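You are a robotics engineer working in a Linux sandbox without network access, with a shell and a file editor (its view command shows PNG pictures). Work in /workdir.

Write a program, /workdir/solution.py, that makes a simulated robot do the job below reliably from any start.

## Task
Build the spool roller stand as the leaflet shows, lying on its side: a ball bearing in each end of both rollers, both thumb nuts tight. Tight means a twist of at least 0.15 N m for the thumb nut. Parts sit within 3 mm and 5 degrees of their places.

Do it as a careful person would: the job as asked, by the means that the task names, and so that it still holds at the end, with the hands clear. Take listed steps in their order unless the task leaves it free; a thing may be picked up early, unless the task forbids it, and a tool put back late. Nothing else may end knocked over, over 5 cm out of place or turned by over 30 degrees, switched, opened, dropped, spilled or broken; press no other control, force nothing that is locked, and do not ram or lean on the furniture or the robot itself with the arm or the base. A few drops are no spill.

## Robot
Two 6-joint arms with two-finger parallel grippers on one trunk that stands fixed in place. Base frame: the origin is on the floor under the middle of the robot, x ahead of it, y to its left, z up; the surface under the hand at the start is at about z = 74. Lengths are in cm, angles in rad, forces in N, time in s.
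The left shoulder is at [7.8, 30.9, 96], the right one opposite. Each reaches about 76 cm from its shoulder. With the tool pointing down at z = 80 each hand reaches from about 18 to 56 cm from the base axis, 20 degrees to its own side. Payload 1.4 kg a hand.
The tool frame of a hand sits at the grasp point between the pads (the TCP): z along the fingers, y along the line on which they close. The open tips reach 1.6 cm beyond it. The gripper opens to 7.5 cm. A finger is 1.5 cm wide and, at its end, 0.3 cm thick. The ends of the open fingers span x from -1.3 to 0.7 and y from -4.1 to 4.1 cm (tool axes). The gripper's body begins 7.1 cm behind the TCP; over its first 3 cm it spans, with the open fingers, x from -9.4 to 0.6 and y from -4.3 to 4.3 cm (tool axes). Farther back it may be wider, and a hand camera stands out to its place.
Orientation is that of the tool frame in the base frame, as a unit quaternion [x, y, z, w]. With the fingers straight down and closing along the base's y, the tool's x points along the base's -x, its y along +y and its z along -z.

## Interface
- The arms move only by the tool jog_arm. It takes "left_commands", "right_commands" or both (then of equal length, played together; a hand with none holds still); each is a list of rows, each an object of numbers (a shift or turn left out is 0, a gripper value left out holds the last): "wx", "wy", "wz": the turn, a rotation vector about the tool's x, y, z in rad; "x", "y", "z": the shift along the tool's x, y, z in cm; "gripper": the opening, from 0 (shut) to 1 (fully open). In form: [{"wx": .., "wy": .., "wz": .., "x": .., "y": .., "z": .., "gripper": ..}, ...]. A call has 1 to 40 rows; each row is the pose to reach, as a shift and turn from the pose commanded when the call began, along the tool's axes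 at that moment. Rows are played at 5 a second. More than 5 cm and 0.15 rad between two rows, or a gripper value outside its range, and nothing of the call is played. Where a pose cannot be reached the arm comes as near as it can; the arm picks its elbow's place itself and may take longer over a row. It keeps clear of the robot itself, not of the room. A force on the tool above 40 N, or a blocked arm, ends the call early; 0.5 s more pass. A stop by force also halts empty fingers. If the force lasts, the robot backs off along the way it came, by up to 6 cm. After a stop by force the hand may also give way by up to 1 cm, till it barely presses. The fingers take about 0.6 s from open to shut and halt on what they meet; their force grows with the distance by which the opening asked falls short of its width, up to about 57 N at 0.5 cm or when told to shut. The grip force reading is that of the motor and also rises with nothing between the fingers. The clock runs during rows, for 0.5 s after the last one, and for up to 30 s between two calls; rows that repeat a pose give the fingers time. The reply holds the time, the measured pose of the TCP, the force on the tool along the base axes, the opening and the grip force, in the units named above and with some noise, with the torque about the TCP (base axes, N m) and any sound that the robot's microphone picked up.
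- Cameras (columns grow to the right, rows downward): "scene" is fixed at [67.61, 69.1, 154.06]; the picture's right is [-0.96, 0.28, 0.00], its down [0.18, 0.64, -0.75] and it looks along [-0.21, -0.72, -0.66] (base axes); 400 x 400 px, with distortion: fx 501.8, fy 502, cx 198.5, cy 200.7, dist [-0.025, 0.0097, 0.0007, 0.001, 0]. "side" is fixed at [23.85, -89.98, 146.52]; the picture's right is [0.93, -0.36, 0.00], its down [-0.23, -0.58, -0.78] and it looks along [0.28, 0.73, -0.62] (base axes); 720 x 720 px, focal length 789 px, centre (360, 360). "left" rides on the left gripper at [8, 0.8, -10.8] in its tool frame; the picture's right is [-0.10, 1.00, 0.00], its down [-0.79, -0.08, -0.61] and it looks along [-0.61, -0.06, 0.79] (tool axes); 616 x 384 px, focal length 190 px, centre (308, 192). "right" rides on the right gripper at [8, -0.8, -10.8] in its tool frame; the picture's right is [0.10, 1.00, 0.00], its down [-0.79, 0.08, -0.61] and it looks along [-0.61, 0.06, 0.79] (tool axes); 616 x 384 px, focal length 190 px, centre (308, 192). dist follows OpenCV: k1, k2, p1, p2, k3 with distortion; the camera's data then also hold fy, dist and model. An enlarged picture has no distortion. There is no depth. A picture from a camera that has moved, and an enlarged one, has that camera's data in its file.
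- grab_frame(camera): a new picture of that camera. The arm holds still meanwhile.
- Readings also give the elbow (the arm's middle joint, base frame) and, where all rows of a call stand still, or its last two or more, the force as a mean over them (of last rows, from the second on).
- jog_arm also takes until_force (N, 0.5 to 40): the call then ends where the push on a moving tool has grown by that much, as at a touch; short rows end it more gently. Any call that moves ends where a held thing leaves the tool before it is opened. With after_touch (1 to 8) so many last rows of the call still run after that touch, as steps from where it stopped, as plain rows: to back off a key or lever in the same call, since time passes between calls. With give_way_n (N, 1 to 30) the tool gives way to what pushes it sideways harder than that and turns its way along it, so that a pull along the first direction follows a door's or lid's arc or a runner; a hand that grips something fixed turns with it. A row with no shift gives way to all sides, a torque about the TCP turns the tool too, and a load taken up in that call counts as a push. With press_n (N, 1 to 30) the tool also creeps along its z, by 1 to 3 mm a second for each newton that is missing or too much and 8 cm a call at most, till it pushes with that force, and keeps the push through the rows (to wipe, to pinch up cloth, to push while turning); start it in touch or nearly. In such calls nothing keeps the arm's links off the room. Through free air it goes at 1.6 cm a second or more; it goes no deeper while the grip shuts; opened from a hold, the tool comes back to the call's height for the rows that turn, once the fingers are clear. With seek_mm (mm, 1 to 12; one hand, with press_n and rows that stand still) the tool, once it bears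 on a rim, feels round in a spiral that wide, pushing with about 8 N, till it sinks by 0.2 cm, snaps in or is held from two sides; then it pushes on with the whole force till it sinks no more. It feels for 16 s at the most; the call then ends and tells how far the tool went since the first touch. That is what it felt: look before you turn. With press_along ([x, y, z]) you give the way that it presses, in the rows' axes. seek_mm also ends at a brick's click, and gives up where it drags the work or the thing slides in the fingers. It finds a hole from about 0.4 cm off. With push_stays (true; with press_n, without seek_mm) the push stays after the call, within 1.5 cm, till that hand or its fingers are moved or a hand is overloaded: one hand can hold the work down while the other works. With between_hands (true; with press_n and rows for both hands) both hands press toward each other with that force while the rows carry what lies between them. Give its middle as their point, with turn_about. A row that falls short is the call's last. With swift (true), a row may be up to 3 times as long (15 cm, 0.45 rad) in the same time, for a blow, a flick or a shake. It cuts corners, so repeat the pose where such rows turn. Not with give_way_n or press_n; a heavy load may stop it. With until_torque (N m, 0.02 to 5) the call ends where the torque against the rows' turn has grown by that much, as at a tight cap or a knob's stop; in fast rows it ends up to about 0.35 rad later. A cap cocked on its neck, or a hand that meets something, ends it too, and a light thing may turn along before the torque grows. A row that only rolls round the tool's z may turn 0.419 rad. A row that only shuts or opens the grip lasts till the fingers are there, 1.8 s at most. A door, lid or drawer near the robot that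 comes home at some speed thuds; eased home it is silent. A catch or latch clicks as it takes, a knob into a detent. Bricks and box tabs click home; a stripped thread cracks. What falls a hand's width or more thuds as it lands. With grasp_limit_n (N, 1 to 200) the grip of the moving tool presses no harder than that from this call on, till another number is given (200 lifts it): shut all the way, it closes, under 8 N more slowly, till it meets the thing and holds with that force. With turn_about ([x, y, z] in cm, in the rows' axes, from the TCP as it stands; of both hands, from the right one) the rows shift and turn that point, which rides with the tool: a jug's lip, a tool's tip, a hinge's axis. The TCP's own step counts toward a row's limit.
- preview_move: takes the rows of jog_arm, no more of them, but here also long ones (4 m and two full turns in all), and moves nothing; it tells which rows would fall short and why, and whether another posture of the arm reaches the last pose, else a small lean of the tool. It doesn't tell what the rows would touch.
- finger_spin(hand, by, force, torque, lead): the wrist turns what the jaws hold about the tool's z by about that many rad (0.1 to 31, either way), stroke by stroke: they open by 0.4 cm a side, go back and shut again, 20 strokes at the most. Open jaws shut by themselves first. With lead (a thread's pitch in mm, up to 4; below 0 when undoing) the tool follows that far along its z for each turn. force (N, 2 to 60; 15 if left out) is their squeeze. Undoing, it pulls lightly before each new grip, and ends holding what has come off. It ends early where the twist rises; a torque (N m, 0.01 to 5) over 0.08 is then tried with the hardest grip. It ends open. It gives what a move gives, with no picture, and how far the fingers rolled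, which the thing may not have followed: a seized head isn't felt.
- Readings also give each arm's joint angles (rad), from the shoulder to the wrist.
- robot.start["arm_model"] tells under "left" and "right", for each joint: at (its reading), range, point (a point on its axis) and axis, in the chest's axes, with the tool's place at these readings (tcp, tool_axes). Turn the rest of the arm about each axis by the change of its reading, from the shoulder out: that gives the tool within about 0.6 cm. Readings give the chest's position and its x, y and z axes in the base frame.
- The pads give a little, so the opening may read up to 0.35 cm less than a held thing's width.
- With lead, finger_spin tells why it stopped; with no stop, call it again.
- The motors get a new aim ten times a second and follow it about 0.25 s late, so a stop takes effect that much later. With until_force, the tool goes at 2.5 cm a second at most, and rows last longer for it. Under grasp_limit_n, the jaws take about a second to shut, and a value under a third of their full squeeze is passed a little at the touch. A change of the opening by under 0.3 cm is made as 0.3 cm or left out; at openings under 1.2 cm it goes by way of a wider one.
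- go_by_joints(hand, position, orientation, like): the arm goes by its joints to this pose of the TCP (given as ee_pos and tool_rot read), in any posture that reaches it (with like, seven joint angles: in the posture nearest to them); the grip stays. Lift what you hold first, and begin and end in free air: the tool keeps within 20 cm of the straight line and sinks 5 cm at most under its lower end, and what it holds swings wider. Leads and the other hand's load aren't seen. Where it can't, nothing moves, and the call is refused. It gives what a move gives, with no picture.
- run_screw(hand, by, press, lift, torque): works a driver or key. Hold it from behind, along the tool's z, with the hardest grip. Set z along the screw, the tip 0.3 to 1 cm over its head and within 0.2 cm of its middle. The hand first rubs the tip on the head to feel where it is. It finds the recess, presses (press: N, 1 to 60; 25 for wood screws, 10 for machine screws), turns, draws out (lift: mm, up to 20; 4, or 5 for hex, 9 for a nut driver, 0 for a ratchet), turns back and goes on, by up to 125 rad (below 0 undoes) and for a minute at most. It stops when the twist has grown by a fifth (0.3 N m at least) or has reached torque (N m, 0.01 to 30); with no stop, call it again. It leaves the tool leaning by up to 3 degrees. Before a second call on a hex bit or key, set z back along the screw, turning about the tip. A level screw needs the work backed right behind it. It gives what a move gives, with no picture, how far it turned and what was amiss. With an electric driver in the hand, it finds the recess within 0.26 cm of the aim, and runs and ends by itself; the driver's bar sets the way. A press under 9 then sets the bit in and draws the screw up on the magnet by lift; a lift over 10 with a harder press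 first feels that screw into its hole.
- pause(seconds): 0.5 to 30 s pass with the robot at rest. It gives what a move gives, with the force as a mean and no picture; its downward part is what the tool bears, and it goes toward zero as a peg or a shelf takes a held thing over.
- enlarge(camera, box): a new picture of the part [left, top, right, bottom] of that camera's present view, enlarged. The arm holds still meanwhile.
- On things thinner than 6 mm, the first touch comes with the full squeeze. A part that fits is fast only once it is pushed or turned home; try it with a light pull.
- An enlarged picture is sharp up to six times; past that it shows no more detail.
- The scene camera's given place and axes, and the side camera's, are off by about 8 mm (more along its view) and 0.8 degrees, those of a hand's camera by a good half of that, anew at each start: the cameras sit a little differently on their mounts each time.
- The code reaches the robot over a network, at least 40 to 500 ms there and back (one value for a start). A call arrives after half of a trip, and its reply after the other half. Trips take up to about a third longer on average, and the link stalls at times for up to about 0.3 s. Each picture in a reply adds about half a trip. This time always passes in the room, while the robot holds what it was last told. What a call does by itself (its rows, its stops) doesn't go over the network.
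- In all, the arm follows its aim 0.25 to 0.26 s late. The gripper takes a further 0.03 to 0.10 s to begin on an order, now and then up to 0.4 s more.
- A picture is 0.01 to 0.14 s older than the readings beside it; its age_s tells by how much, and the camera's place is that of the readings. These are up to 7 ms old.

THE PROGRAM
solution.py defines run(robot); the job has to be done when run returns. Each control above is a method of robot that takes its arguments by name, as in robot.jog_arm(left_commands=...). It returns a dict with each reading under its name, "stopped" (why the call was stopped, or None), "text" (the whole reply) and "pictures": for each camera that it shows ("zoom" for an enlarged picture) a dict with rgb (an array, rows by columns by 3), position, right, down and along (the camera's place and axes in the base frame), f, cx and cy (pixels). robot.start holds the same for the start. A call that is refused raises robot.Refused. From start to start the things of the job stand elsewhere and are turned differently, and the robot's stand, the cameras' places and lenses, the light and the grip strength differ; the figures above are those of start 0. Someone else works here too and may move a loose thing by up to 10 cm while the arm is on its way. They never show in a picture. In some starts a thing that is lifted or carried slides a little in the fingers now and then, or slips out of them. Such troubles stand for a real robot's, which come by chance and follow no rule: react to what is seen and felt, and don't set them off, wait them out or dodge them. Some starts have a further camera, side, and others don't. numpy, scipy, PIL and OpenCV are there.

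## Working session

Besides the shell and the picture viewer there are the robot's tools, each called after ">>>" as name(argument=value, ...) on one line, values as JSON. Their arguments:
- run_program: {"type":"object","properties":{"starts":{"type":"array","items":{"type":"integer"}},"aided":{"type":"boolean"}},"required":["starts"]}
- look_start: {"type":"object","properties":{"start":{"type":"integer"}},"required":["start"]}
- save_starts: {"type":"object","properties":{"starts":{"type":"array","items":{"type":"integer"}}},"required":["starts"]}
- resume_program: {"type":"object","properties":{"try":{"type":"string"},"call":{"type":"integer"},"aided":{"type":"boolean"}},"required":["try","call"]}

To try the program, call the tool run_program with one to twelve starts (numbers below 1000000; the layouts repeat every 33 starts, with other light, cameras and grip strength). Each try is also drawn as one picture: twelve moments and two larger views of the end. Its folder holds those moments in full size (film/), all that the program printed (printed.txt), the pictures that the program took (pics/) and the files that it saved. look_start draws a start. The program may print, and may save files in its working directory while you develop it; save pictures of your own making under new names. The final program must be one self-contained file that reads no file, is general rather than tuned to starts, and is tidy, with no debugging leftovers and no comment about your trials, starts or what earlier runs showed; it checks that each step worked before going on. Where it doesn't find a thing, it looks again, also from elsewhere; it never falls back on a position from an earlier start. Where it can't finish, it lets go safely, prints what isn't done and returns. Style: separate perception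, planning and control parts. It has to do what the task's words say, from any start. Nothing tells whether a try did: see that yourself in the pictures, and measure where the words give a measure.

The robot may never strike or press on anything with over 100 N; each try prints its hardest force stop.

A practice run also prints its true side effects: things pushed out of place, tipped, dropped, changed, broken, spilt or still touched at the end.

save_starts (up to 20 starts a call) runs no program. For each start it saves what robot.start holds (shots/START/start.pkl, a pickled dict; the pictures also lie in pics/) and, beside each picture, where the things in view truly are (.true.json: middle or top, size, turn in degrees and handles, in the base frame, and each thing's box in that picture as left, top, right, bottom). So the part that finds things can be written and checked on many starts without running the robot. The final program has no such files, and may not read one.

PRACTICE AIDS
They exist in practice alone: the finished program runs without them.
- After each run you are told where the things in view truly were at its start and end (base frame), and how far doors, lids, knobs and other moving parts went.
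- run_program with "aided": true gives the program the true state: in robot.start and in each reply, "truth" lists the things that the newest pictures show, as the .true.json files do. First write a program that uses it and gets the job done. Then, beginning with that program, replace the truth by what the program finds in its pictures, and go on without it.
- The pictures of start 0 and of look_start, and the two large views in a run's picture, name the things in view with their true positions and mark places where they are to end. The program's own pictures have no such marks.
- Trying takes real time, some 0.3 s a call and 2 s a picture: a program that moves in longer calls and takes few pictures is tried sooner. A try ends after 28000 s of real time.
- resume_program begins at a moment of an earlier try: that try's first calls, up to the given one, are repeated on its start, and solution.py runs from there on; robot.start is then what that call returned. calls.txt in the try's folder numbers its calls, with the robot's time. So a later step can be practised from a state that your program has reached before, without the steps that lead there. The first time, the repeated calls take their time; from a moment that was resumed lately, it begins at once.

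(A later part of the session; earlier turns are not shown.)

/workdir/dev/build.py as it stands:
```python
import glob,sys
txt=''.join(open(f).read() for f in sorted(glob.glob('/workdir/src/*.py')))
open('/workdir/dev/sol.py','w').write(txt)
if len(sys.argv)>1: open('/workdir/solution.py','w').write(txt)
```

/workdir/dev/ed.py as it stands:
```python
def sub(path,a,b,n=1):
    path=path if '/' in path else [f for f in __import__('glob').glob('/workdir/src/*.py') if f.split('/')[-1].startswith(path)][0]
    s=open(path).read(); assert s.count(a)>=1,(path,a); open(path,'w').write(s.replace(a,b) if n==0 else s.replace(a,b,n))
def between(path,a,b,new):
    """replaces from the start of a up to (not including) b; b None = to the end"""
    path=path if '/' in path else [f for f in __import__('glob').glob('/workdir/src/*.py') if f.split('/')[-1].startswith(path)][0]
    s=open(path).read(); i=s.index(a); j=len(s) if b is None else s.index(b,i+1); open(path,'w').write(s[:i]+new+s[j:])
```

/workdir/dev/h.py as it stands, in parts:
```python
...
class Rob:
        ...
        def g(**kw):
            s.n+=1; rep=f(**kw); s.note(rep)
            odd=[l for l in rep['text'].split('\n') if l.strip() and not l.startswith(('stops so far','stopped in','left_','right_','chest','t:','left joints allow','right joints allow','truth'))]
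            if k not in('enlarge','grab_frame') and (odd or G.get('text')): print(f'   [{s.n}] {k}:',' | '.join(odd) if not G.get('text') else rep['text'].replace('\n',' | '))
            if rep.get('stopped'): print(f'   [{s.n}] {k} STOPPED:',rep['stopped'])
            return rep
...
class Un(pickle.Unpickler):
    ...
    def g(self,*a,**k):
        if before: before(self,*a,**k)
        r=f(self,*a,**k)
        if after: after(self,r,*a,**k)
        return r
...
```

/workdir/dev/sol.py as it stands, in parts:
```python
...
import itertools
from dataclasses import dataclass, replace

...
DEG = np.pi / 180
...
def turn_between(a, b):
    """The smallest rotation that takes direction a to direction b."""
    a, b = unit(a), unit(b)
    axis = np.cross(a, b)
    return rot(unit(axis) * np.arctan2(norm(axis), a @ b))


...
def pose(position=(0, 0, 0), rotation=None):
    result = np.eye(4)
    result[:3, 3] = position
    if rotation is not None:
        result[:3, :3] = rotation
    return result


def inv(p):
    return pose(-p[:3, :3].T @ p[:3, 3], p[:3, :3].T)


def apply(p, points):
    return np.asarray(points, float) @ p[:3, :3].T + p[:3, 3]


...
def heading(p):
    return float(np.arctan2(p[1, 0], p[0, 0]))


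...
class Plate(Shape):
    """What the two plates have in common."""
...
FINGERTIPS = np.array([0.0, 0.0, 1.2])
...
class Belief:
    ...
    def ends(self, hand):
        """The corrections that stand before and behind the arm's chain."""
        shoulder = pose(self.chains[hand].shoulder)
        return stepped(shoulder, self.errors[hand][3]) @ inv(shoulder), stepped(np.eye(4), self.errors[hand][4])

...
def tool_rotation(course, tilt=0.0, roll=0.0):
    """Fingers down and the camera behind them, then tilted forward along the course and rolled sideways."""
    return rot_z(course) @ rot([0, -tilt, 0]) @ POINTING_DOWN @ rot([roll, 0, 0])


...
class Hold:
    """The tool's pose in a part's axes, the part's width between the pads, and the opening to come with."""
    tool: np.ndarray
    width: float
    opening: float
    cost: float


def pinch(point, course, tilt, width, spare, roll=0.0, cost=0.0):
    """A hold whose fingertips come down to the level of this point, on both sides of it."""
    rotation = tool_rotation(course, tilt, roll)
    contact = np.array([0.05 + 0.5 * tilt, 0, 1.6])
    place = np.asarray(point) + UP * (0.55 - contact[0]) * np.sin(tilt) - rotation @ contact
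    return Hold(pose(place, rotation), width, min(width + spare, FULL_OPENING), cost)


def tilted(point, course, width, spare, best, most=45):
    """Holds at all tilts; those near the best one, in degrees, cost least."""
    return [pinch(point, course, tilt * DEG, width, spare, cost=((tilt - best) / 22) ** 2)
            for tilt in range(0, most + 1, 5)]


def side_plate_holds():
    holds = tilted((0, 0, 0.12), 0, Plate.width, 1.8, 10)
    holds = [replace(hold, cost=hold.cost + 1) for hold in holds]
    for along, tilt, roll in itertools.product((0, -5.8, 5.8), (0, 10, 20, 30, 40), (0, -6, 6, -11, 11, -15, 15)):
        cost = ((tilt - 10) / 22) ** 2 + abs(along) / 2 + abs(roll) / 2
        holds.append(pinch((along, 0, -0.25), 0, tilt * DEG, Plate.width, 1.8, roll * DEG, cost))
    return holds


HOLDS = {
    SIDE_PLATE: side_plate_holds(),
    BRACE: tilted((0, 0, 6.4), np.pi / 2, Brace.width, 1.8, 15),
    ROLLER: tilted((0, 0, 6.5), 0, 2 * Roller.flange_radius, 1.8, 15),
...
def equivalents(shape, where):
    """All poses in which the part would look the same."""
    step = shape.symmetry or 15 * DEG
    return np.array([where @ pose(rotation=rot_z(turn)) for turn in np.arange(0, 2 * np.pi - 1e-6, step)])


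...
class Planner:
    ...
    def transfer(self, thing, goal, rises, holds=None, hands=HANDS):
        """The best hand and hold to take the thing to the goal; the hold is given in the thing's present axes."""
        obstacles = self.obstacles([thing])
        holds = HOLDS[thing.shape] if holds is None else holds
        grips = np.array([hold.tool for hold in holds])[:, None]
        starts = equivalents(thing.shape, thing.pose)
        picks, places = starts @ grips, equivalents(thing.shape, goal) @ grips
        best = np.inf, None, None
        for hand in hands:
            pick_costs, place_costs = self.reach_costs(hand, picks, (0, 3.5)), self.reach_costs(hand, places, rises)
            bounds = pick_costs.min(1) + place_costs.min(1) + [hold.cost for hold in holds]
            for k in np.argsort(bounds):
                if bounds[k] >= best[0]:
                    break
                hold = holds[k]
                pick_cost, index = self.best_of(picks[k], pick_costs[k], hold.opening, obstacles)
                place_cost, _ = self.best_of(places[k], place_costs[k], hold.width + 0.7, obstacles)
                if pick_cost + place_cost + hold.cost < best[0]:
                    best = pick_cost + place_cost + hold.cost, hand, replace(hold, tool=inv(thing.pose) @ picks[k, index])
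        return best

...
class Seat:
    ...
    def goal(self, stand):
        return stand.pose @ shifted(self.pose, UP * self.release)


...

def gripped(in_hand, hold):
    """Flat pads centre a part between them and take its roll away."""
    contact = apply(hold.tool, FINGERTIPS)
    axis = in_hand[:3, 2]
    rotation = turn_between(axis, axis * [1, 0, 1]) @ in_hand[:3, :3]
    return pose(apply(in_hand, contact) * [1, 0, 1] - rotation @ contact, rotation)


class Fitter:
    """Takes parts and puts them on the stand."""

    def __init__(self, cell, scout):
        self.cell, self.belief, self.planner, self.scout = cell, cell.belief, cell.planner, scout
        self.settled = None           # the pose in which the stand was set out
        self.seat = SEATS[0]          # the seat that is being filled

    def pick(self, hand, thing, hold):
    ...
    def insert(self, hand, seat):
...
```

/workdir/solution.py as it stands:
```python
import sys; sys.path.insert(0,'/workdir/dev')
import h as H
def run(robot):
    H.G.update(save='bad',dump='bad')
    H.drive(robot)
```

```bash
cd /workdir && cat dev/h.py dev/t_reach.py dev/slips.py; cat dev/lg
```

```text
"""dev harness: overlays, logging, checkpoints, repl"""
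import sys,os,time,pickle,traceback,glob,io,contextlib
import numpy as np, cv2
import sol as S
np.set_printoptions(precision=2,suppress=True,linewidth=200)
class Rob:
    def __init__(s,r): s.r=r; s.start=r.start; s.n=0; s.t=0; s.truth={}; s.last=None; s.note(r.start)
    def note(s,rep):
        s.t=rep.get('t',s.t); s.last=rep
        if rep.get('truth'):
            s.tr=rep['truth']
            for t in s.tr:
                old=s.truth.setdefault(t['name'],[]); c=np.array(t['centre'])
                if t['foot_top_z'][0]<75.7 and not any(S.norm(c-o)<1.2 for o in old):
                    old.append(c)
                    if s.n: print(f"   NEW [{s.n}] {t['name']} {t['centre']} y{t['yaw']:.0f} t{t['tilt']}")
    def __getattr__(s,k):
        f=getattr(s.r,k)
        if k=='Refused' or not callable(f): return f
        def g(**kw):
            s.n+=1; rep=f(**kw); s.note(rep)
            odd=[l for l in rep['text'].split('\n') if l.strip() and not l.startswith(('stops so far','stopped in','left_','right_','chest','t:','left joints allow','right joints allow','truth'))]
            if k not in('enlarge','grab_frame') and (odd or G.get('text')): print(f'   [{s.n}] {k}:',' | '.join(odd) if not G.get('text') else rep['text'].replace('\n',' | '))
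            if rep.get('stopped'): print(f'   [{s.n}] {k} STOPPED:',rep['stopped'])
            return rep
        return g
G=dict(rob=None,k=0,save=True)
def base(pic):
    return np.clip(pic.rgb*165,0,255).astype(np.uint8)[...,::-1].copy()
def draw(im,pic,shape,where,blockers=(),col=None):
    m=S.measure_edges(shape,where,pic,0.05,blockers)
    if m is None: return im
    px=S.outline_in(pic,shape,where,blockers).pixels
    for o,f,p in zip(m[0],m[1],px):
        c=col or ((0,255,0) if f and abs(o)<max(1,.4*m[-1][0]) else (255,0,255))
        cv2.circle(im,tuple(int(v) for v in np.round(p)),1,c,-1)
    return im
def pack(P): return dict(rgb=np.clip(P.rgb*150+.5,0,255).astype(np.uint8),pose=P.pose,f=P.f,centre=P.centre,blockers=P.blockers)
def unpack(d):
    p=d['pose']; P=S.Picture(dict(rgb=d['rgb'],position=p[:3,3],right=p[:3,0],down=p[:3,1],along=p[:3,2],f=d['f'],cx=d['centre'][0]+.5,cy=d['centre'][1]+.5),np.ones(3)/150)
    P.blockers=d['blockers']; return P
def loadfit(path):
    shape,pics,guess,doubt,blockers,F=Un(open(path,'rb')).load()
    return shape,[unpack(d) for d in pics],guess,doubt,blockers,F
_find=S.find_shape
def find(shape,pics,guess,doubt,blockers=(),*a,**k):
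    F=_find(shape,pics,guess,doubt,blockers,*a,**k)
    rob=G['rob']; G['k']+=1
    d=S.difference(guess,F.pose)
    if G.get('verbose',True): print(f"   fit {G['k']:3d} [{rob.n}] {shape.name[:10]:10s} {F.matched.sum():3d}/{len(F.matched):3d} at {F.pose[:3,3]} d {d[:3]} {d[3:]/S.DEG} sd {np.sqrt(np.diag(doubt))[:3]}")
    if G.get('dump') and (G['dump']=='all' or not F.good()):
        os.makedirs('f',exist_ok=True)
        with open(f"f/{G['k']:03d}.pkl",'wb') as f: Pk(f).dump((shape,[pack(P) for P in pics],guess,doubt,blockers,F))
    if G['save'] is True or (G['save']=='bad' and not F.good(0.7)):
        os.makedirs('f',exist_ok=True)
        for j,P in enumerate(pics):
            if P.f<200 and not G.get('wide'): continue
            cv2.imwrite(f"f/{G['k']:03d}{'_%d'%j if j else ''}_{shape.name.split()[0]}.jpg",draw(base(P),P,shape,F.pose,blockers))
    return F
S.find_shape=find
def wrap_robot(robot):
    G['rob']=Rob(robot); return G['rob']
class Pk(pickle.Pickler):
    def persistent_id(s,o):
        if isinstance(o,Rob): return 'rob'
        for k in ('PLATE','SIDE_PLATE','AXLE_PLATE','BEARING','ROLLER','BRACE','NUT'):
            if o is getattr(S,k): return k
class Un(pickle.Unpickler):
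    def persistent_load(s,k): return G['rob'] if k=='rob' else getattr(S,k)
def save(obj,name):
    with open(f'ck_{name}.pkl','wb') as f: Pk(f).dump((obj,G['rob'].n,G['k']))
    print(f"== checkpoint {name} call {G['rob'].n} t={G['rob'].t} cpu={time.process_time():.0f}")
def load(path):
    obj,n,k=Un(open(path,'rb')).load()
    if G['rob'] is not None: G['rob'].n=n
    G['k']=k
    return obj
def report(b,truth=None,votes={}):
    for t in b.things:
        e=''
        if truth:
            c=[u for u in truth if t.shape.name in u['name']]
            if c:
                u=min(c,key=lambda u:np.hypot(*(np.array(u['centre'][:2])-t.place[:2]))); e=f"err {t.place[:2]-u['centre'][:2]} {S.wrap(S.heading(t.pose)/S.DEG-u['yaw'],180) if t.shape.symmetry else 0:.1f}"
        print(t.shape.name.ljust(12),t.place,'%.0f'%(S.heading(t.pose)/S.DEG),votes.get(t),e)
    for h in S.HANDS: print(h,(b.errors[h][:3]*1000).round(0).tolist(),b.errors[h][3:,:3].round(2).tolist(),(b.errors[h][3:,3:]*1000).round(0).tolist())
def repl(env,limit=900):
    t0=time.time()
    while time.time()-t0<limit:
        fs=sorted(glob.glob('/workdir/cmd/*.py'))
        if not fs: os.system('sleep 0.3'); continue
        code=open(fs[0]).read(); os.remove(fs[0]); out=io.StringIO()
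        if code.strip()=='quit': return
        with contextlib.redirect_stdout(out):
            try: exec(code,env)
            except BaseException: print(traceback.format_exc())
        open(fs[0][:-3]+'.tmp','w').write(out.getvalue()); os.rename(fs[0][:-3]+'.tmp',fs[0][:-3]+'.out'); t0=time.time()
def tr(names,tag=''):
    out=[]
    for t in G['rob'].tr:
        if any(n in t['name'] for n in names): out.append(f"{t['name'].split()[-1] if 'plate' not in t['name'] else t['name']} {t['centre']} y{t['yaw']:.0f} t{t['tilt']} z{t['foot_top_z']}")
    print('   TRUTH',tag,' | '.join(out))
def shot(name,cam='side',pts=None,r=9):
    """enlarged outside view"""
    rob=G['rob']; pics=rob.start['pictures'] if cam in rob.start.get('pictures',{}) else None
    os.makedirs('f',exist_ok=True); G['k']+=1
    d=G.setdefault('cam_'+cam,None) or rob.grab_frame(camera=cam)['pictures'][cam]; G['cam_'+cam]=d
    P=S.Picture(d,np.ones(3)); c=P.project(np.array(pts,float)); h=max(r*P.f/S.norm(P.pose[:3,3]-pts),P.size[0]/12)
    c=np.clip(c,h,P.size-h)
    im=rob.enlarge(camera=cam,box=[float(v) for v in np.r_[c-h,c+h]])['pictures']['zoom']['rgb']
    cv2.imwrite(f"f/{G['k']:03d}_{name}.jpg",im[...,::-1])
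@contextlib.contextmanager
def logged():
    with open('log.txt','w',buffering=1) as f, contextlib.redirect_stdout(f):
        try: yield
        except Exception: print(traceback.format_exc())
    print(open('log.txt').read()[-100:])
MM=np.array([10,10,10,57.3,57.3,57.3])
def patch(cls,name,after=None,before=None):
    f=getattr(cls,name)
    def g(self,*a,**k):
        if before: before(self,*a,**k)
        r=f(self,*a,**k)
        if after: after(self,r,*a,**k)
        return r
    setattr(cls,name,g)
def rd(cell,h): r=cell.arms[h].reply; return f"F{r[h+'_force']} w{r[h+'_width']}"
def instrument():
    F,C,N=S.Fitter,S.Cell,S.Spinner; n=lambda:f"[{G['rob'].n}]"
    patch(F,'pick',before=lambda s,h,t,hold:print(f"  pick {n()} {t.shape.name} {h} at {t.place} tilt {S.tilt_of(t.pose@hold.tool)/S.DEG:.0f} course {S.course_of(t.pose@hold.tool)/S.DEG:.0f} cost {hold.cost:.1f}"))
    patch(C,'reach_for',after=lambda s,r,h,t,hold,rise:print('   pick miss',S.difference(t.pose@hold.tool,s.tool(h))*MM,rd(s,h)))
    patch(F,'pick',after=lambda s,r,h,t,hold:print('   in hand',S.difference(S.inv(hold.tool),s.belief.loads[h].pose)*MM,rd(s.cell,h)))
    patch(F,'measure',after=lambda s,r,h,seat,*a:print('   offset',n(),s.offset(h,seat)*MM))
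    patch(F,'lower',after=lambda s,r,h,seat,st,a,b,step:print(f'   lowered {b:.2f}',s.offset(h,seat)*MM,rd(s.cell,h)))
    patch(F,'set_down',before=lambda s,h,goal:print('  set down',goal[:3,3],S.heading(goal)/S.DEG))
    patch(S.Eye,'part_on_stand',after=lambda s,r,shape,*a:print('   on stand',shape.name,None if r is None else r*MM))
    def stroke(s,r,h,end,start,centre,angle,*a):
        t=[t for t in getattr(G['rob'],'tr',[]) if 'nut' in t['name'] and t['centre'][2]>80]; t=min(t,key=lambda t:S.norm(t['centre']-s.axle(end,9)),default=None)
        print(f"   stroke {n()} {h} {angle/S.DEG:.0f} tilt {S.tilt_of(start)/S.DEG:.0f} twist {r:.2f} counted {s.counted[end]:.2f} seen {s.seen[end]:.2f}",t and (t['foot_top_z'],t['yaw']),s.belief.stand.place[:2],'%.0f'%(S.heading(s.belief.stand.pose)/S.DEG))
    patch(N,'stroke',after=stroke)
    def rec(s,regrasp):
        print('  RECOVER',n(),regrasp)
        try: cv2.imwrite(f"f/{G['k']:03d}_trouble.jpg",G['rob'].grab_frame(camera='scene')['pictures']['scene']['rgb'][...,::-1])
        except Exception as e: print(e)
    patch(S.Job,'recover',before=rec)
    def tinit(s,*a): Exception.__init__(s,*a); print('  TROUBLE',n(),type(s).__name__,*a,'<',' '.join(f.name for f in traceback.extract_stack()[-2:-9:-1] if f.name!='g'))
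    S.Trouble.__init__=tinit
    patch(S.Scout,'search',before=lambda s,shape:(print('  search',n(),shape.name,s.belief.last_seen[shape]),near_truth(shape.name.split()[-1])))
    patch(S.Scout,'settle',after=lambda s,r,t:s.surveyed and print('  found',t.shape.name,t.place))
    patch(C,'forget',before=lambda s,t:print('  forget',n(),t.shape.name,t.place))
    patch(S.Scout,'find_stand',after=lambda s,r:print('  stand at',n(),s.belief.stand.place,'%.0f'%(S.heading(s.belief.stand.pose)/S.DEG)))
def near_truth(name):
    rob=G['rob']
    print('   truth:',[(t['centre'],t['tilt']) for t in getattr(rob,'tr',[]) if name in t['name']])
def drive(robot,ck=None,last=99):
    with logged():
        os.makedirs('f',exist_ok=True); rob=wrap_robot(robot); instrument()
        job,first=load(ck) if ck else (S.Job(rob),0)
        for k,(name,step) in enumerate(job.steps()):
            if not first<=k<=last: continue
            save((job,k),f'{k:02d}'); print('STEP',k,name)
            job.attempt(step)
            if k==0: report(job.belief,robot.start.get('truth'),job.scout.votes)
        job.clear_hands()
        save((job,last+1),'end'); print('DONE')
import h as H, sol as S, numpy as np, pickle, lay, sys
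N={'axle plate':S.AXLE_PLATE,'side plate':S.SIDE_PLATE,'cross brace':S.BRACE,'flanged roller':S.ROLLER,'ball bearing':S.BEARING,'thumb nut':S.NUT}
for st in range(33):
    b=S.Belief(pickle.load(open(f'/workdir/shots/{st}/start.pkl','rb'))); P=S.Planner(b,S.BenchMap())
    for t in lay.truth(st):
        if t['name'] in N: b.add(N[t['name']],S.pose((*t['centre'][:2],t['foot_top_z'][0]),S.rot_z(t['yaw']*S.DEG)),.1,.1)
    stand=b.stand; spot=S.pose((41,0,74),S.rot_z(np.pi/2)); out=[]
    c,h,hold=P.transfer(stand,spot,(0,2),S.stand_holds(S.Stand())); out.append(f'ax {c:.1f}')
    b.remove(stand)
    for seat in (S.SEATS[0],S.SEATS[2],S.SEATS[3],S.SEATS[-1],S.seated(S.NUT,1,9.3,.75)):
        cs=[P.transfer(t,spot@S.shifted(seat.pose,S.UP*seat.release),seat.rises)[0] for t in b.all(seat.shape)]
        out.append(f'{seat.shape.name[:4]} {max(cs,default=-1):.1f}')
    if max(float(o.split()[-1]) for o in out)>3: print(st,*out)
import sys,re,glob,numpy as np
for f in sorted(glob.glob(f'/workdir/runs/{int(sys.argv[1]):03d}_start*/log.txt')):
    held=None; out=[]; step=0; first=False
    calls={int(l.split()[0]):float(l.split()[1]) for l in open(f.replace('log.txt','calls.txt')) if l[0].isdigit()}
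    for l in open(f):
        if l.startswith('STEP'): step=int(l.split()[1]); held=None
        m=re.match(r'  pick \[(\d+)\] (.*?) (left|right)',l)
        if m: held=None; want=m[2]
        if 'pick miss' in l: held=want; t0=None
        if 'on stand' in l or 'stroke' in l: held=None
        m=re.match(r'   fit +\d+ \[(\d+)\] (.{10}) +(\d+)/ *(\d+) at \[(.*?)\] d \[(.*?)\] \[(.*?)\]',l)
        if m and held and m[2].strip()==held[:10].strip():
            d=np.array(m[6].split(),float); a=np.array(m[7].split(),float); t=calls.get(int(m[1]),0); t0=t0 or t
            if np.abs(d).max()>.17 or np.abs(a).max()>1.6: out.append(f"s{step} {held} +{t-t0:.0f}s {m[3]}/{m[4]} {(d*10).round().astype(int).tolist()} {a.round().astype(int).tolist()}")
        if 'Dropped(' in l and 'TROUBLE' in l: out.append(f"s{step} DROP {held} +{calls.get(int(re.search(r'\[(\d+)\]',l)[1]),0)-(t0 or 0):.0f}s"); held=None
    print(f.split('/')[-2],'; '.join(out[:9]))
#!/bin/bash
# lg run start [from-step] [to-step] [f]
f=/workdir/runs/$(printf %03d $1)_start$2/log.txt
awk -v a=${3:-0} -v b=${4:-99} '/^STEP/{s=$2} s>=a&&s<=b' $f | { if [ -z "$5" ]; then grep -v "^   fit"; else cat; fi; } | grep -vE "^(== check|  File|    [~^a-z]|Traceback|During|$)" | grep -vE "jog_arm: stops so far: [0-9]+, the hardest at [0-9]+ N( \| stopped.*)?$" | sed -E 's/\[ +/[/g; s/ +\]/]/g; s/([^ ]) +/\1 /g' | cut -c 1-${W:-170}
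```

```bash
cd /workdir && W=170 dev/lg 26 28 9 9 | head -30; cat src/b_zchain.py src/d_belief.py
```

```text
STEP 9 fitting a side plate
  pick [333] side plate right at [62.21 -15.91 75.2] tilt 30 course 87 cost 3.8
   [335] jog_arm STOPPED: stopped in row 33 (right hand): the force on the tool passed its limit at 40 N (the readings are from after the stop); the commanded pose is now
   [336] jog_arm STOPPED: stopped in row 1 (right hand): the force on the tool passed its limit at 40 N (the readings are from after the stop); the commanded pose is now 
   [337] jog_arm STOPPED: stopped in row 3 (right hand): the force on the tool passed its limit at 40 N (the readings are from after the stop); the commanded pose is now 
  TROUBLE [337] Trouble('the right arm did not get to its place')
  pick [340] side plate right at [62.21 -15.91 75.2] tilt 30 course 87 cost 3.8
   [342] jog_arm STOPPED: stopped in row 6 (right hand): the force on the tool passed its limit at 40 N (the readings are from after the stop); the commanded pose is now 
   [345] jog_arm STOPPED: stopped in row 3 (right hand): the force on the tool passed its limit at 40 N (the readings are from after the stop); the commanded pose is now 
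  TROUBLE [345] Trouble('the right arm was held up')
  pick [348] side plate right at [62.95 -15.77 75.2] tilt 20 course 86 cost 5.7
   pick miss [-2.71 -5.44 -1.06 0.67 -0.36 -0.2] F[3.2, 0.2, 0.1] w6.8
   in hand [-2.75 1.23 0.84 -0.45 0.21 -1.74] F[3.1, 0.8, -2.3] w4.96
   offset [361] [-3.27 -85.01 35.86 0.15 0.99 -0.4]
   offset [364] [0.62 0.66 29.05 0.38 0.01 0.07]
   offset [367] [-0.95 -0.64 20.27 0.33 -0.07 -0.29]
   offset [370] [0.77 0.37 19.42 0.01 -0.15 -0.1]
   offset [373] [-0.15 -1.14 21.14 -0.16 -0.32 -0.5]
   offset [376] [0.19 0.05 20.15 0.06 0.01 -0.31]
   lowered 0.90 [0.22 -0.12 10.17 0.06 -0.01 -0.31] F[-0.3, 0.5, 0.4] w4.94
   lowered -0.10 [0.08 -0.13 -0.53 0.25 0.14 -0.38] F[0.6, -0.8, 1.3] w4.94
   offset [380] [0.35 -0.03 0.31 0.34 0.05 -0.59]
   on stand side plate [0.23 0.1 -0.09 -0.01 0.07 -0.4]


# ======================================================================================
# Geometry: the arms
# ======================================================================================

def skew(v):
    return np.cross(np.eye(3), v)


def poses(positions, rotations):
    """Like pose, for any number of them."""
    result = np.zeros(np.shape(rotations)[:-2] + (4, 4))
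    result[..., :3, :3], result[..., :3, 3], result[..., 3, 3] = rotations, positions, 1
    return result


class Chain:
    """The kinematics of one arm as its readings describe it; all methods take whole batches."""
    STRAIGHTEST = 0.52            # with a straighter elbow, the joints' friction reads as a force on the tool

    def __init__(self, start, hand):
        model = start["arm_model"][hand]
        chest = pose(start["chest position"], nearest_rotation(np.transpose(start["chest axes"])))
        used = [i for i, (low, high) in enumerate(model["range"]) if high > low]
        self.home = np.array(model["at"])[used]
        self.low, self.high = np.array(model["range"])[used].T
        self.low[2] = self.STRAIGHTEST
        self.points = apply(chest, np.array(model["point"])[used])
        self.axes = unit(np.array(model["axis"])[used] @ chest[:3, :3].T)
        self.tool = chest @ pose(model["tcp"], nearest_rotation(np.transpose(model["tool_axes"])))
        self.shoulder = self.points[0]
        self.generators = np.zeros((len(used), 4, 4))
        for generator, axis, point in zip(self.generators, self.axes, self.points):
            generator[:3, :3], generator[:3, 3] = skew(axis), np.cross(point, axis)

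    def links(self, joints):
        """How each link has moved from its home; the links are the first axis of the result."""
        turns = np.moveaxis(np.asarray(joints) - self.home, -1, 0)[..., None, None]
        steps = [np.eye(4) + np.sin(t) * g + (1 - np.cos(t)) * (g @ g) for t, g in zip(turns, self.generators)]
        return np.array(list(itertools.accumulate(steps, np.matmul)))

    def forward(self, joints):
        return self.links(joints)[-1] @ self.tool

    def motion(self, joints):
        """The tool's pose, and the shift and turn that each joint gives the tool's point."""
        links = self.links(joints)
        tool = links[-1] @ self.tool
        axes = np.einsum("j...ab,jb->j...a", links[..., :3, :3], self.axes)
        points = np.einsum("j...ab,jb->j...a", links[..., :3, :3], self.points) + links[..., :3, 3]
        return tool, np.moveaxis(np.concatenate([np.cross(axes, tool[..., :3, 3] - points), axes], -1), 0, -1)

    def bearing(self, points):
        away = np.asarray(points)[..., :2] - self.shoulder[:2]
        return np.arctan2(away[..., 1], away[..., 0])

    def seed(self, targets):
        """The home posture, swung round to each target and rolled like it."""
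        joints = np.tile(self.home, (len(targets), 1))
        swing = wrap(self.bearing(targets[:, :3, 3]) - self.bearing(self.tool[:3, 3]))
        joints[:, 0] += swing * np.sign(self.axes[0, 2])
        turn = np.swapaxes(self.forward(joints)[:, :3, :3], 1, 2) @ targets[:, :3, :3]
        roll = np.arctan2(turn[:, 1, 0] - turn[:, 0, 1], turn[:, 0, 0] + turn[:, 1, 1])
        joints[:, -1] = wrap(joints[:, -1] + roll * np.sign(self.axes[-1] @ self.tool[:3, 2]))
        return joints

    def inverse(self, targets, seed=None):
        """The joints for each target, whatever their limits, and whether they do reach it."""
        batch = np.reshape(targets, (-1, 4, 4))
        joints = self.seed(batch) if seed is None else np.array(np.broadcast_to(seed, (len(batch), 6)))
        scale = np.array([1, 1, 1, 20, 20, 20])
        busy = np.arange(len(batch))
        for _ in range(25):
            tool, motion = self.motion(joints[busy])
            turn = Rotation.from_matrix(batch[busy, :3, :3] @ np.swapaxes(tool[:, :3, :3], 1, 2)).as_rotvec()
            miss = np.hstack([batch[busy, :3, 3] - tool[:, :3, 3], turn]) * scale
            off = np.abs(miss).max(1) > 1e-3
            busy, miss, motion = busy[off], miss[off], motion[off] * scale[:, None]
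            if not len(busy):
                break
            back = np.swapaxes(motion, 1, 2)
            step = np.linalg.solve(back @ motion + 0.3 * np.eye(6), back @ miss[..., None])[..., 0]
            joints[busy] += step / np.maximum(1, np.abs(step).max(1, keepdims=True) / 0.4)
        shape = np.shape(targets)[:-2]
        return joints.reshape(shape + (6,)), ~np.isin(np.arange(len(batch)), busy).reshape(shape)

    def room(self, joints):
        """How far the joint that is nearest to a limit is from it."""
        return np.minimum(joints - self.low, self.high - joints).min(-1)


# ======================================================================================
# Perception: where the hands and the things truly are
# ======================================================================================

BENCH = 74.0


@dataclass(eq=False)
class Thing:
    """A part that stands or lies somewhere."""
    shape: Shape
    pose: np.ndarray

    @property
    def place(self):
        return self.pose[:3, 3]


@dataclass
class Load:
    """A part in the fingers, with its pose in the tool's axes."""
    shape: Shape
    pose: np.ndarray
    width: float


def carried(lever, axes):
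    """Maps a shift and turn at one point, in base axes, to those at a point lever away, in the given axes."""
    return np.block([[axes.T, -axes.T @ skew(lever)], [np.zeros((3, 3)), axes.T]])


class Belief:
    """A Kalman filter over the errors of both arms' readings and the poses of the things on the bench."""

    ARM_DOUBT = np.array([[0.03, 0.03, 0.03, 0.045, 0.045, 0.055],      # the zero of each joint
                          [0.0, 0.02, 0.02, 0.03, 0.03, 0.03],          # how it sags under the hand's weight
                          [0.003, 0.003, 0.003, 0.004, 0.004, 0.004],   # its error in the present posture alone
                          [0.7, 0.7, 0.7, 0.012, 0.014, 0.002],         # shift and turn of the shoulder
                          [0.15, 0.15, 0.15, 0.008, 0.008, 0.008]])     # and of the fingers on the wrist
    JOINT_NOISE = np.array([0.0015, 0.001, 0.001, 0.0015, 0.0015, 0.0015])
    HAND_WEIGHT_AT, CAMERA_AT = np.array([-4.5, 0.0, -14.0]), np.array([8.0, 0.0, -10.8])

    def __init__(self, start):
        self.chains = {hand: Chain(start, hand) for hand in HANDS}
        self.joints = {hand: chain.home.copy() for hand, chain in self.chains.items()}
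        self.errors = {hand: np.zeros_like(self.ARM_DOUBT) for hand in HANDS}
        self.openings = {hand: float(start[hand + "_width"]) for hand in HANDS}
        self.loads = dict.fromkeys(HANDS)
        self.things = []
        self.last_seen = dict.fromkeys(NEEDED, np.array([45.0, 0.0, BENCH]))
        self.slots = {}
        self.covariance = np.zeros((0, 0))
        for hand in HANDS:
            self.open_slot(hand, self.ARM_DOUBT.ravel())

    def open_slot(self, key, deviations):
        size = len(self.covariance)
        self.slots[key] = np.arange(size, size + len(deviations))
        self.covariance = block_diag(self.covariance, doubt_of(deviations))

    # ---- the arms

    def levers(self, tool, motion):
        arm = tool[..., :3, :3] @ self.HAND_WEIGHT_AT
        return (motion[..., 4, :] * arm[..., :1] - motion[..., 3, :] * arm[..., 1:2] - motion[..., 2, :]) / 40

    def ends(self, hand):
        """The corrections that stand before and behind the arm's chain."""
        shoulder = pose(self.chains[hand].shoulder)
        return stepped(shoulder, self.errors[hand][3]) @ inv(shoulder), stepped(np.eye(4), self.errors[hand][4])

    def bend(self, hand, joints):
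        zero, sag, local = self.errors[hand][:3]
        return zero + local + sag * self.levers(*self.chains[hand].motion(joints))

    def tool(self, hand, joints=None):
        """The tool's true pose at these readings of the joints, or at the present ones."""
        joints = self.joints[hand] if joints is None else joints
        before, behind = self.ends(hand)
        return before @ self.chains[hand].forward(joints + self.bend(hand, joints)) @ behind

    def joints_for(self, hand, targets, seed=None):
        """The readings at which the tool truly has these poses, and the room that they leave to the limits."""
        before, behind = self.ends(hand)
        bent, reached = self.chains[hand].inverse(inv(before) @ targets @ inv(behind), seed)
        joints = bent - self.bend(hand, bent - self.bend(hand, bent))
        return joints, np.where(reached, self.chains[hand].room(joints), -1.0)

    def arm_moved(self, hand, joints):
        local = self.slots[hand][12:18]
        keep = np.exp(-norm(joints - self.joints[hand]) / 0.6)
        self.joints[hand] = joints
        self.errors[hand][2] *= keep
        self.covariance[local] *= keep
        self.covariance[:, local] *= keep
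        self.covariance[local, local] += (1 - keep ** 2) * self.ARM_DOUBT[2] ** 2 + self.JOINT_NOISE ** 2

    def arm_pushed(self, hand):
        """A load bends the arm in ways that its readings do not show."""
        local = self.slots[hand][12:18]
        self.covariance[local, local] += self.ARM_DOUBT[2] ** 2

    # ---- the things

    def add(self, shape, where, shift, turn, rise=0.02):
        thing = Thing(shape, where)
        self.things.append(thing)
        self.open_slot(thing, np.zeros(6))
        self.put(thing, where, shift, turn, rise)
        return thing

    def put(self, thing, where, shift, turn, rise=0.02):
        """Forgets where the thing was, and takes it to be about here."""
        slot = self.slots[thing]
        thing.pose = where
        self.covariance[slot] = self.covariance[:, slot] = 0
        self.covariance[slot, slot] = np.square([shift, shift, rise, 0.002, 0.002, turn if thing.shape.symmetry else 1e-4])

    def remove(self, thing):
        self.things.remove(thing)
        gone = self.slots.pop(thing)
        self.covariance = np.delete(np.delete(self.covariance, gone, 0), gone, 1)
        self.slots = {key: slot - len(gone) * (slot > gone[0]) for key, slot in self.slots.items()}

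    def lose(self, shape, where):
        """Notes where to look first for what has gone from this pose."""
        self.last_seen.update((part, place[:3, 3]) for part, place in shape.pieces(where))

    def loosen(self, thing, shift, turn):
        """The thing may have been moved by about so much."""
        level = self.slots[thing][[0, 1, 5]]
        self.covariance[level, level] += np.square([shift, shift, turn if thing.shape.symmetry else 0])

    def all(self, shape):
        return [thing for thing in self.things if thing.shape is shape]

    def pieces(self):
        """All parts on the bench and on the stand, each with its pose."""
        return [piece for thing in self.things for piece in thing.shape.pieces(thing.pose)]

    def lacking(self, shape):
        """How many parts of this shape are neither on the bench, nor on the stand, nor in a hand."""
        held = [piece for load in self.loads.values() if load for piece in load.shape.pieces(load.pose)]
        return NEEDED[shape] - sum(part is shape for part, _ in self.pieces() + held)

    def holder_of(self, kind):
        return next((hand for hand, load in self.loads.items() if load and isinstance(load.shape, kind)), None)

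    @property
    def stand(self):
        return next((thing for thing in self.things if isinstance(thing.shape, AxlePlate)), None)

    def expectation(self, hand, thing):
        """How each unknown moves the thing as this hand's camera sees it, and how far that may be off in all."""
        tool, motion = self.chains[hand].motion(self.joints[hand] + self.bend(hand, self.joints[hand]))
        at_tool = np.hstack([motion, motion * self.levers(tool, motion), motion,
                             carried(tool[:3, 3] - self.chains[hand].shoulder, np.eye(3)),
                             block_diag(tool[:3, :3], tool[:3, :3])])
        slopes = np.zeros((6, len(self.covariance)))
        slopes[:, self.slots[hand]] = -carried(thing.place - tool[:3, 3], thing.pose[:3, :3]) @ at_tool
        slopes[:, self.slots[thing]] = np.eye(6)
        depth = apply(inv(thing.pose) @ tool, self.CAMERA_AT) * thing.shape.depth_error
        noise = doubt_of(np.repeat(thing.shape.fit_error, 3)) + block_diag(np.outer(depth, depth), np.zeros((3, 3)))
        return slopes, slopes @ self.covariance @ slopes.T + noise

    def correct(self, hand, thing, fit):
        """Takes in a fit that began from the expectation; refuses one that is too unlikely."""
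        slopes, doubt = self.expectation(hand, thing)
        step = difference(thing.pose, fit.pose)
        if step @ np.linalg.solve(doubt, step) > 45:
            return False
        self.update(slopes, doubt, step, fit.spread)
        return True

    def rest_at(self, thing, height):
        """The thing is now known to rest this high above the bench."""
        slopes = np.eye(len(self.covariance))[self.slots[thing][2:3]]
        noise = doubt_of(0.02)
        self.update(slopes, slopes @ self.covariance @ slopes.T + noise, np.array([BENCH + height - thing.place[2]]), 0)

    def update(self, slopes, doubt, step, spread):
        gain = np.linalg.solve(doubt, slopes @ self.covariance).T
        change = gain @ step
        self.covariance -= gain @ (doubt - spread) @ gain.T
        self.covariance = (self.covariance + self.covariance.T) / 2
        for each in HANDS:
            self.errors[each] += change[self.slots[each]].reshape(self.ARM_DOUBT.shape)
        for each in self.things:
            each.pose = stepped(each.pose, change[self.slots[each]])
```

```bash
cd /workdir && cat src/e_eye.py; cat dev/ed.py
```

```text
# ======================================================================================
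# Perception: colours, the bare bench, and the hand cameras
# ======================================================================================

def colour_masks(picture):
    red, green, blue = np.moveaxis(cv2.GaussianBlur(picture.rgb, (0, 0), 0.6), -1, 0) + 1e-3
    green, blue = green / red, blue / red
    seal = ((green < 0.76) & (blue > 0.42 + 0.4 * (green - 0.7)) & (blue > 0.1 + 0.6 * green) & (red > 0.35)).astype(np.uint8)
    return {"wood": (green > 0.62) & (green < 0.8) & (blue > 0.26) & (blue < 0.5) & (red > 0.3),
            "orange": (green < 0.59) & (blue < 0.23) & (red > 0.5),
            "red": cv2.dilate(seal, np.ones((3, 3), np.uint8)) > 0,
            "blue": (blue > 1.4) & (blue * red > 0.2),
            "pale": (blue > 0.52) & (blue < 1.1) & (red > 0.55),
            "dark": (red < 0.45) & (blue > 0.42) & (blue < 1.3)}


def along_axis(bottom, top, aside=0.0):
    return np.linspace(bottom, top, 6)[:, None] * UP + [0, aside, 0]


@dataclass
class Look:
    """How a part shows in a wide picture; the points of all but long parts are laid out for an eye at +x."""
    colour: str
    core: np.ndarray              # points that have the colour
    beside: np.ndarray            # points that mostly have not
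    ground: np.ndarray            # points on the bench around it
    bare: float                   # the share of them that has to be wood
    spread: float
    long: bool = False            # whether the points are laid out in the part's own axes


LOOKS = {
    PLATE: Look("orange", rectangle(6.6, 1.7, 0.8, 0.1, 1.0)[0], rectangle(8.5, 3.7, 0.4, 0.1, 1.0)[0],
                rectangle(9.5, 5.0, 0, 0.1, 2.0)[0], 0.45, 7.5, True),
    BRACE: Look("blue", along_axis(1.5, 8.5), circle(4.5, 5.0, count=12)[0], circle(6.5, 0, count=16)[0], 0.3, 3.5),
    ROLLER: Look("pale", np.vstack([along_axis(0.5, 6, -0.9), along_axis(0.5, 6, 0.9), circle(1.6, 7.4, count=6)[0]]),
                 np.vstack([along_axis(0.5, 7.4, -2.7), along_axis(0.5, 7.4, 2.7), [(2.9, 0, 0), (-3.2, 0, 7.4)] * 2]),
                 circle(3.0, 0, count=16)[0], 0.4, 2.0),
    NUT: Look("dark", circle(0.9, 0.9, count=8)[0], circle(2.4, 0.6, count=12)[0], circle(2.8, 0, count=16)[0], 0.55, 1.5),
    BEARING: Look("red", circle(0.78, 0.7, count=10)[0], circle(1.7, 0.7, count=10)[0], circle(5.0, 0, count=16)[0], 0.3, 1.5),
}
BENCH_X, BENCH_Y = np.arange(12, 88, 0.25), np.arange(-80, 80, 0.25)


def bench_grid(stride=1):
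    x, y = np.meshgrid(BENCH_X[::stride], BENCH_Y[::stride], indexing="ij")
    return np.stack([x, y, np.full_like(x, BENCH)], -1)


def mask_at(picture, mask, points):
    column, row = np.moveaxis(np.clip(np.round(picture.project(points)).astype(int), 0, picture.size - 1), -1, 0)
    return mask[row, column]


def coloured_share(picture, mask, points):
    """For each row of points: the share of the visible ones that have the colour, and the share that is visible."""
    seen = picture.sees(points.reshape(-1, 3)).reshape(points.shape[:-1])
    return (mask_at(picture, mask, points) & seen).sum(-1) / np.maximum(seen.sum(-1), 1), seen.mean(-1)


def sightings(picture, masks, shape, rest):
    """Rough poses at which the colours of the picture suggest this part, the likeliest first."""
    look = LOOKS[shape]
    mask = masks[look.colour]
    cells = bench_grid(1 if look.spread < 2 else 2).reshape(-1, 3) + rest * UP
    away = picture.pose[:3, 3] - cells
    cells = cells[(np.linalg.norm(away, axis=1) < 52) & (unit(away)[:, 2] > 0.5)]
    probes = cells[:, None] + (circle(0.9, look.core[0, 2], count=4)[0] if look.long else look.core[::3])
    cells = cells[mask_at(picture, mask, probes).mean(1) > 0.6]
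    cells = cells[picture.sees(cells + look.core.mean(0))]
    away = picture.pose[:3, 3] - cells
    found = []
    for yaws in np.arange(0, np.pi, 10 * DEG)[:, None] if look.long else [np.arctan2(away[:, 1], away[:, 0])]:
        if not len(cells):
            break
        turns = Rotation.from_rotvec(np.broadcast_to(yaws, len(cells))[:, None] * UP).as_matrix()
        inside, visible = coloured_share(picture, mask, cells[:, None] + look.core @ np.swapaxes(turns, 1, 2))
        likely = (inside > 0.75) & (visible > 0.55)
        places, turns = cells[likely], turns[likely]
        outside, _ = coloured_share(picture, mask, places[:, None] + look.beside @ np.swapaxes(turns, 1, 2))
        wood, _ = coloured_share(picture, masks["wood"], places[:, None] + look.ground @ np.swapaxes(turns, 1, 2) - rest * UP)
        scores = inside[likely] - outside + 0.2 * visible[likely]
        keep = (scores > 0.75) & (outside < 0.35) & (wood > look.bare)
        found += zip(scores[keep], poses(places[keep], turns[keep]))
    kept = []
    for _, where in sorted(found, key=lambda entry: -entry[0]):
        if all(norm(where[:3, 3] - other[:3, 3]) > 1.5 * look.spread for other in kept):
            kept.append(where)
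    return kept


def stand_sightings(picture, stand):
    """Rough poses of the stand: its side plate shows whole, but the other parts hide some of its axle plate."""
    masks = colour_masks(picture)
    if stand.has(SIDE_PLATE):
        return [shifted(where, -UP * SidePlate.seat) for where in sightings(picture, masks, PLATE, SidePlate.seat)]
    near = cv2.dilate(masks["orange"].astype(np.uint8), np.ones((35, 35), np.uint8)) > 0
    masks["orange"] |= near & (masks["pale"] | masks["blue"])
    return sightings(picture, masks, PLATE, 0.0)


class BenchMap:
    """Where the bench has been seen bare, on a grid of half centimetres."""
    SPACING = 0.5

    def __init__(self):
        self.cells = bench_grid(2)
        self.bare = np.zeros(self.cells.shape[:2], bool)
        self.inland = np.zeros(self.cells.shape[:2])          # how far each cell lies behind the near edge

    def draw(self, pictures):
        cells = self.cells.reshape(-1, 3)
        for picture in pictures:
            steep = unit(picture.pose[:3, 3] - cells)[:, 2] > 0.4
            wood = cv2.erode(colour_masks(picture)["wood"].astype(np.uint8), np.ones((2, 2), np.uint8)) > 0
            self.bare |= (steep & mask_at(picture, wood, cells) & picture.sees(cells)).reshape(self.bare.shape)
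        x, y = self.cells[..., 0], self.cells[..., 1]
        stretches = self.distances(self.bare) > 1.2
        columns = stretches.any(0) & (np.abs(y[0]) < 50)
        slope, offset = siegelslopes(x[stretches.argmax(0), 0][columns] - 1.2, y[0, columns])
        self.inland = x - offset - slope * y
        self.bare &= self.inland > 0

    def index(self, points):
        steps = np.round((np.asarray(points)[..., :2] - self.cells[0, 0, :2]) / self.SPACING).astype(int)
        return tuple(np.moveaxis(np.clip(steps, 0, np.array(self.bare.shape) - 1), -1, 0))

    def distances(self, mask):
        """For each cell, how far it is to the nearest one outside the mask."""
        return cv2.distanceTransform(mask.astype(np.uint8), cv2.DIST_L2, 5) * self.SPACING

    def beneath(self, shape, where, margin):
        """The cells that a part covers."""
        local = apply(inv(where), self.cells)[..., :2]
        return np.all(np.abs(local) < np.abs(shape.skin()).max(0)[:2] + margin, axis=-1)

    def clutter(self):
        """Points on top of whatever covers the bench: low if it is narrow, and rising if it is wide."""
        depth = self.distances(~self.bare)
        covered = ((self.inland > 2) & (np.cumsum(self.bare, axis=0) > 0) & (depth > 0.6))[::2, ::2]
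        heights = np.where(depth < 3.5, 2.3, np.minimum(1.8 * depth + 1, 28))[::2, ::2]
        return self.cells[::2, ::2][covered] + heights[covered][:, None] * UP


def tool_reading(reply, hand):
    return pose(reply[hand + "_ee_pos"], Rotation.from_quat(reply[hand + "_tool_rot"]).as_matrix())


class Eye:
    """The camera of one hand; what it sees goes into the belief."""

    def __init__(self, robot, hand, belief):
        self.robot, self.hand, self.belief = robot, hand, belief
        first = robot.start["pictures"][hand]
        self.gains = colour_gains(first["rgb"])
        self.frame = Picture(first, self.gains)
        self.mount = inv(tool_reading(robot.start, hand)) @ self.frame.pose

    def aim(self, picture, tool=None):
        """Gives a picture the camera's pose and the gripper that hides a part of it."""
        tool = self.belief.tool(self.hand) if tool is None else tool
        picture.pose = tool @ self.mount
        picture.blockers = [s.grown(0.2).moved(tool) for s in gripper_solids(self.belief.openings[self.hand])]
        return picture

    def snap(self, points=None, margin=1.0):
        """A new picture, enlarged as far as it still holds these points with a margin."""
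        if points is None:
            return self.aim(Picture(self.robot.grab_frame(camera=self.hand)["pictures"][self.hand], self.gains))
        frame = self.aim(self.frame)
        pixels = np.clip(frame.project(points), 0, frame.size)
        border = margin * frame.f / norm(points.mean(0) - frame.pose[:3, 3])
        low, high = pixels.min(0) - border, pixels.max(0) + border
        half = frame.size / 2 * np.clip(((high - low) / frame.size).max(), 1 / 6, 0.98)
        middle = np.clip((low + high) / 2, half, frame.size - half)
        box = [float(edge) for edge in np.r_[middle - half, middle + half]]
        return self.aim(Picture(self.robot.enlarge(camera=self.hand, box=box)["pictures"]["zoom"], self.gains))

    def calibrate(self):
        """Finds how the camera truly sits on the hand; the bench has to be behind the fingers."""
        opening = self.belief.openings[self.hand]
        tips = np.array([(0, side * (opening / 2 + 1), z) for side in (-1, 1) for z in (1.6, -3.5)])
        mount = locate_camera(self.snap(apply(self.belief.tool(self.hand), tips), 1.5), self.mount, opening)
        if mount is not None:
            self.mount = mount
        return mount is not None

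    def blockers(self, without=None, with_load=True, tool=None):
        solids = [s for t in self.belief.things if t is not without for s in t.shape.solids_at(t.pose, 0.15)]
        other = OTHER[self.hand]
        solids += [s.grown(0.4).moved(self.belief.tool(other)) for s in gripper_solids(self.belief.openings[other])]
        load = self.belief.loads[self.hand]
        if load and with_load:
            solids += load.shape.solids_at((self.belief.tool(self.hand) if tool is None else tool) @ load.pose, 0.25)
        return solids

    def share_in_view(self, thing, tool=None):
        """How much of the thing's outline neither the picture's border nor anything else cuts off."""
        frame = self.aim(self.frame, tool)
        edges = thing.shape.edges(apply(inv(thing.pose), frame.pose[:3, 3]))
        seen = frame.sees(apply(thing.pose, edges.points), self.blockers(thing, tool=tool))
        return float(seen @ edges.weights / max(edges.weights.sum(), 1e-9))

    def close_up(self, thing):
        _, doubt = self.belief.expectation(self.hand, thing)
        return self.snap(apply(thing.pose, thing.shape.skin()), 0.6 + min(2.5 * np.sqrt(np.diag(doubt)[:3].max()), 4))

    def examine(self, thing, pictures):
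        """Fits the thing in these pictures, leaving the belief as it is."""
        pictures = [self.aim(picture) for picture in pictures]
        _, doubt = self.belief.expectation(self.hand, thing)
        return find_shape(thing.shape, pictures, thing.pose, doubt, self.blockers(thing))

    def locate(self, thing, pictures=None):
        """Looks at the thing and corrects the belief; tells whether it was there."""
        fit = self.examine(thing, pictures or [self.close_up(thing)])
        return fit.good() and self.belief.correct(self.hand, thing, fit)

    def part_on_stand(self, shape, seat, picture):
        """Where a part truly is on the stand, as a step from its seat; None if it is not about there."""
        stand = self.belief.stand
        blockers = self.blockers(stand) + stand.shape.without(shape, seat).solids_at(stand.pose, -0.05)
        doubt = doubt_of(shape.play, shape.play, 0.15, 0.02, 0.02, 0.02 if shape.symmetry else 1e-4)
        fit = fit_shape(shape, [self.aim(picture)], stand.pose @ seat, doubt, 0.4, blockers)
        return difference(stand.pose @ seat, fit.pose) if fit.good(0.55, 15) else None

    def locate_load(self, doubt, picture=None):
        """Measures how the part sits in the fingers; doubt is given in the tool's axes."""
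        load, tool = self.belief.loads[self.hand], self.belief.tool(self.hand)
        picture = self.aim(picture or self.snap(apply(tool @ load.pose, load.shape.skin()), 1.2))
        to_part = carried(load.pose[:3, 3] - FINGERTIPS, load.pose[:3, :3])
        doubt = to_part @ doubt @ to_part.T
        if not load.shape.symmetry:
            doubt[5], doubt[:, 5], doubt[5, 5] = 0, 0, 1e-8
        fit = find_shape(load.shape, [picture], tool @ load.pose, doubt, self.blockers(with_load=False))
        if fit.good():
            load.pose = inv(tool) @ fit.pose
        return fit.good()
def sub(path,a,b,n=1):
    path=path if '/' in path else [f for f in __import__('glob').glob('/workdir/src/*.py') if f.split('/')[-1].startswith(path)][0]
    s=open(path).read(); assert s.count(a)>=1,(path,a); open(path,'w').write(s.replace(a,b) if n==0 else s.replace(a,b,n))
def between(path,a,b,new):
    """replaces from the start of a up to (not including) b; b None = to the end"""
    path=path if '/' in path else [f for f in __import__('glob').glob('/workdir/src/*.py') if f.split('/')[-1].startswith(path)][0]
    s=open(path).read(); i=s.index(a); j=len(s) if b is None else s.index(b,i+1); open(path,'w').write(s[:i]+new+s[j:])
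```

```bash
cd /workdir && cat > /tmp/e1.py <<'EOF'
import sys; sys.path.insert(0,'/workdir/dev')
from ed import sub, between
sub('a_','from dataclasses import dataclass, replace','from dataclasses import dataclass, field, replace')
sub('f_','''    opening: float
    cost: float
''','''    opening: float
    cost: float
    swing: np.ndarray = field(default_factory=pose)       # the step that the tool makes on the part as the fingers close
''')
between('f_','def side_plate_holds():','HOLDS = {','''def side_plate_holds():
    """Holds at the middle and the ends. To reach a far plate the fingers come askew, and turn it as they close."""
    holds = [replace(hold, cost=hold.cost + 1) for hold in tilted((0, 0, 0.12), 0, Plate.width, 1.8, 10)]
    for along, tilt, askew in itertools.product((0, -5.8, 5.8), range(0, 41, 10), range(-4, 5)):
        if tilt >= 30 or not askew:
            point, cost = (along, 0, -0.25), ((tilt - 10) / 22) ** 2 + abs(along) / 2 + 1.5 * abs(askew)
            hold = pinch(point, 6 * askew * DEG, tilt * DEG, Plate.width, 1.8 + abs(askew) / 4, SIGN * 2 * askew * DEG, cost)
            holds.append(replace(hold, swing=inv(hold.tool) @ pinch(point, 0, tilt * DEG, 0, 0).tool))
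    return holds


'''.replace('SIGN * ','' if len(sys.argv)<2 else '-'))
sub('f_','''        grips = np.array([hold.tool for hold in holds])[:, None]
        starts = equivalents(thing.shape, thing.pose)
        picks, places = starts @ grips, equivalents(thing.shape, goal) @ grips
''','''        picks = equivalents(thing.shape, thing.pose) @ np.array([hold.tool for hold in holds])[:, None]
        places = equivalents(thing.shape, goal) @ np.array([hold.tool @ hold.swing for hold in holds])[:, None]
''')
between('j_','def gripped(','class Fitter','''def gripped(in_hand, hold):
    """Flat pads centre a part between them and take its roll away."""
    in_hand = inv(hold.swing) @ in_hand
    contact = apply(hold.tool @ hold.swing, FINGERTIPS)
    axis = in_hand[:3, 2]
    rotation = turn_between(axis, axis * [1, 0, 1]) @ in_hand[:3, :3]
    return pose(apply(in_hand, contact) * [1, 0, 1] - rotation @ contact, rotation)


''')
EOF
python3 /tmp/e1.py && python3 dev/build.py && cd dev && python3 - <<'EOF'
import sol as S, numpy as np
for c,r in ((24,8),(24,-8)):
    R=S.tool_rotation(c*S.DEG,40*S.DEG,r*S.DEG); print(c,r,R[:,2].round(2))
EOF
```

```text
24 8 [ 0.64  0.13 -0.76]
24 -8 [ 0.52  0.39 -0.76]
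```

```bash
cd /workdir && python3 - <<'EOF'
import sys; sys.path.insert(0,'/workdir/dev')
from ed import sub
sub('f_','abs(askew) / 4, 2 * askew','abs(askew) / 4, -2 * askew')
sub('../workdir/dev/h.py' if 0 else '/workdir/dev/h.py',"before=lambda s,h,goal:print('  set down',goal[:3,3],S.heading(goal)/S.DEG)","before=lambda s,h,goal:print('  set down',[(g[:2,3],round(S.heading(g)/S.DEG)) for g in goal[:1]])")
EOF
python3 dev/build.py && python3 dev/t_reach.py; sed -i "s/if 'Dropped(' in l and 'TROUBLE' in l/if 'has left the fingers' in l and 'TROUBLE' in l/" dev/slips.py; cat solution.py
```

```text
3 ax 0.2 bear 0.1 cros 0.1 roll 0.1 side 0.2 thum 3.4
4 ax 0.0 bear 0.1 cros inf roll 0.1 side 0.5 thum 0.5
21 ax 0.2 bear 0.4 cros 0.1 roll 0.1 side 13.5 thum 0.9
22 ax 1.7 bear 0.1 cros 0.1 roll 1.3 side 3.6 thum 0.5
28 ax 0.1 bear 0.1 cros 0.1 roll 0.1 side 9.6 thum 3.6
31 ax 0.3 bear 0.1 cros 0.1 roll 0.2 side 9.3 thum 0.5
import sys; sys.path.insert(0,'/workdir/dev')
import h as H
def run(robot):
    H.G.update(save='bad',dump='bad')
    H.drive(robot)
```

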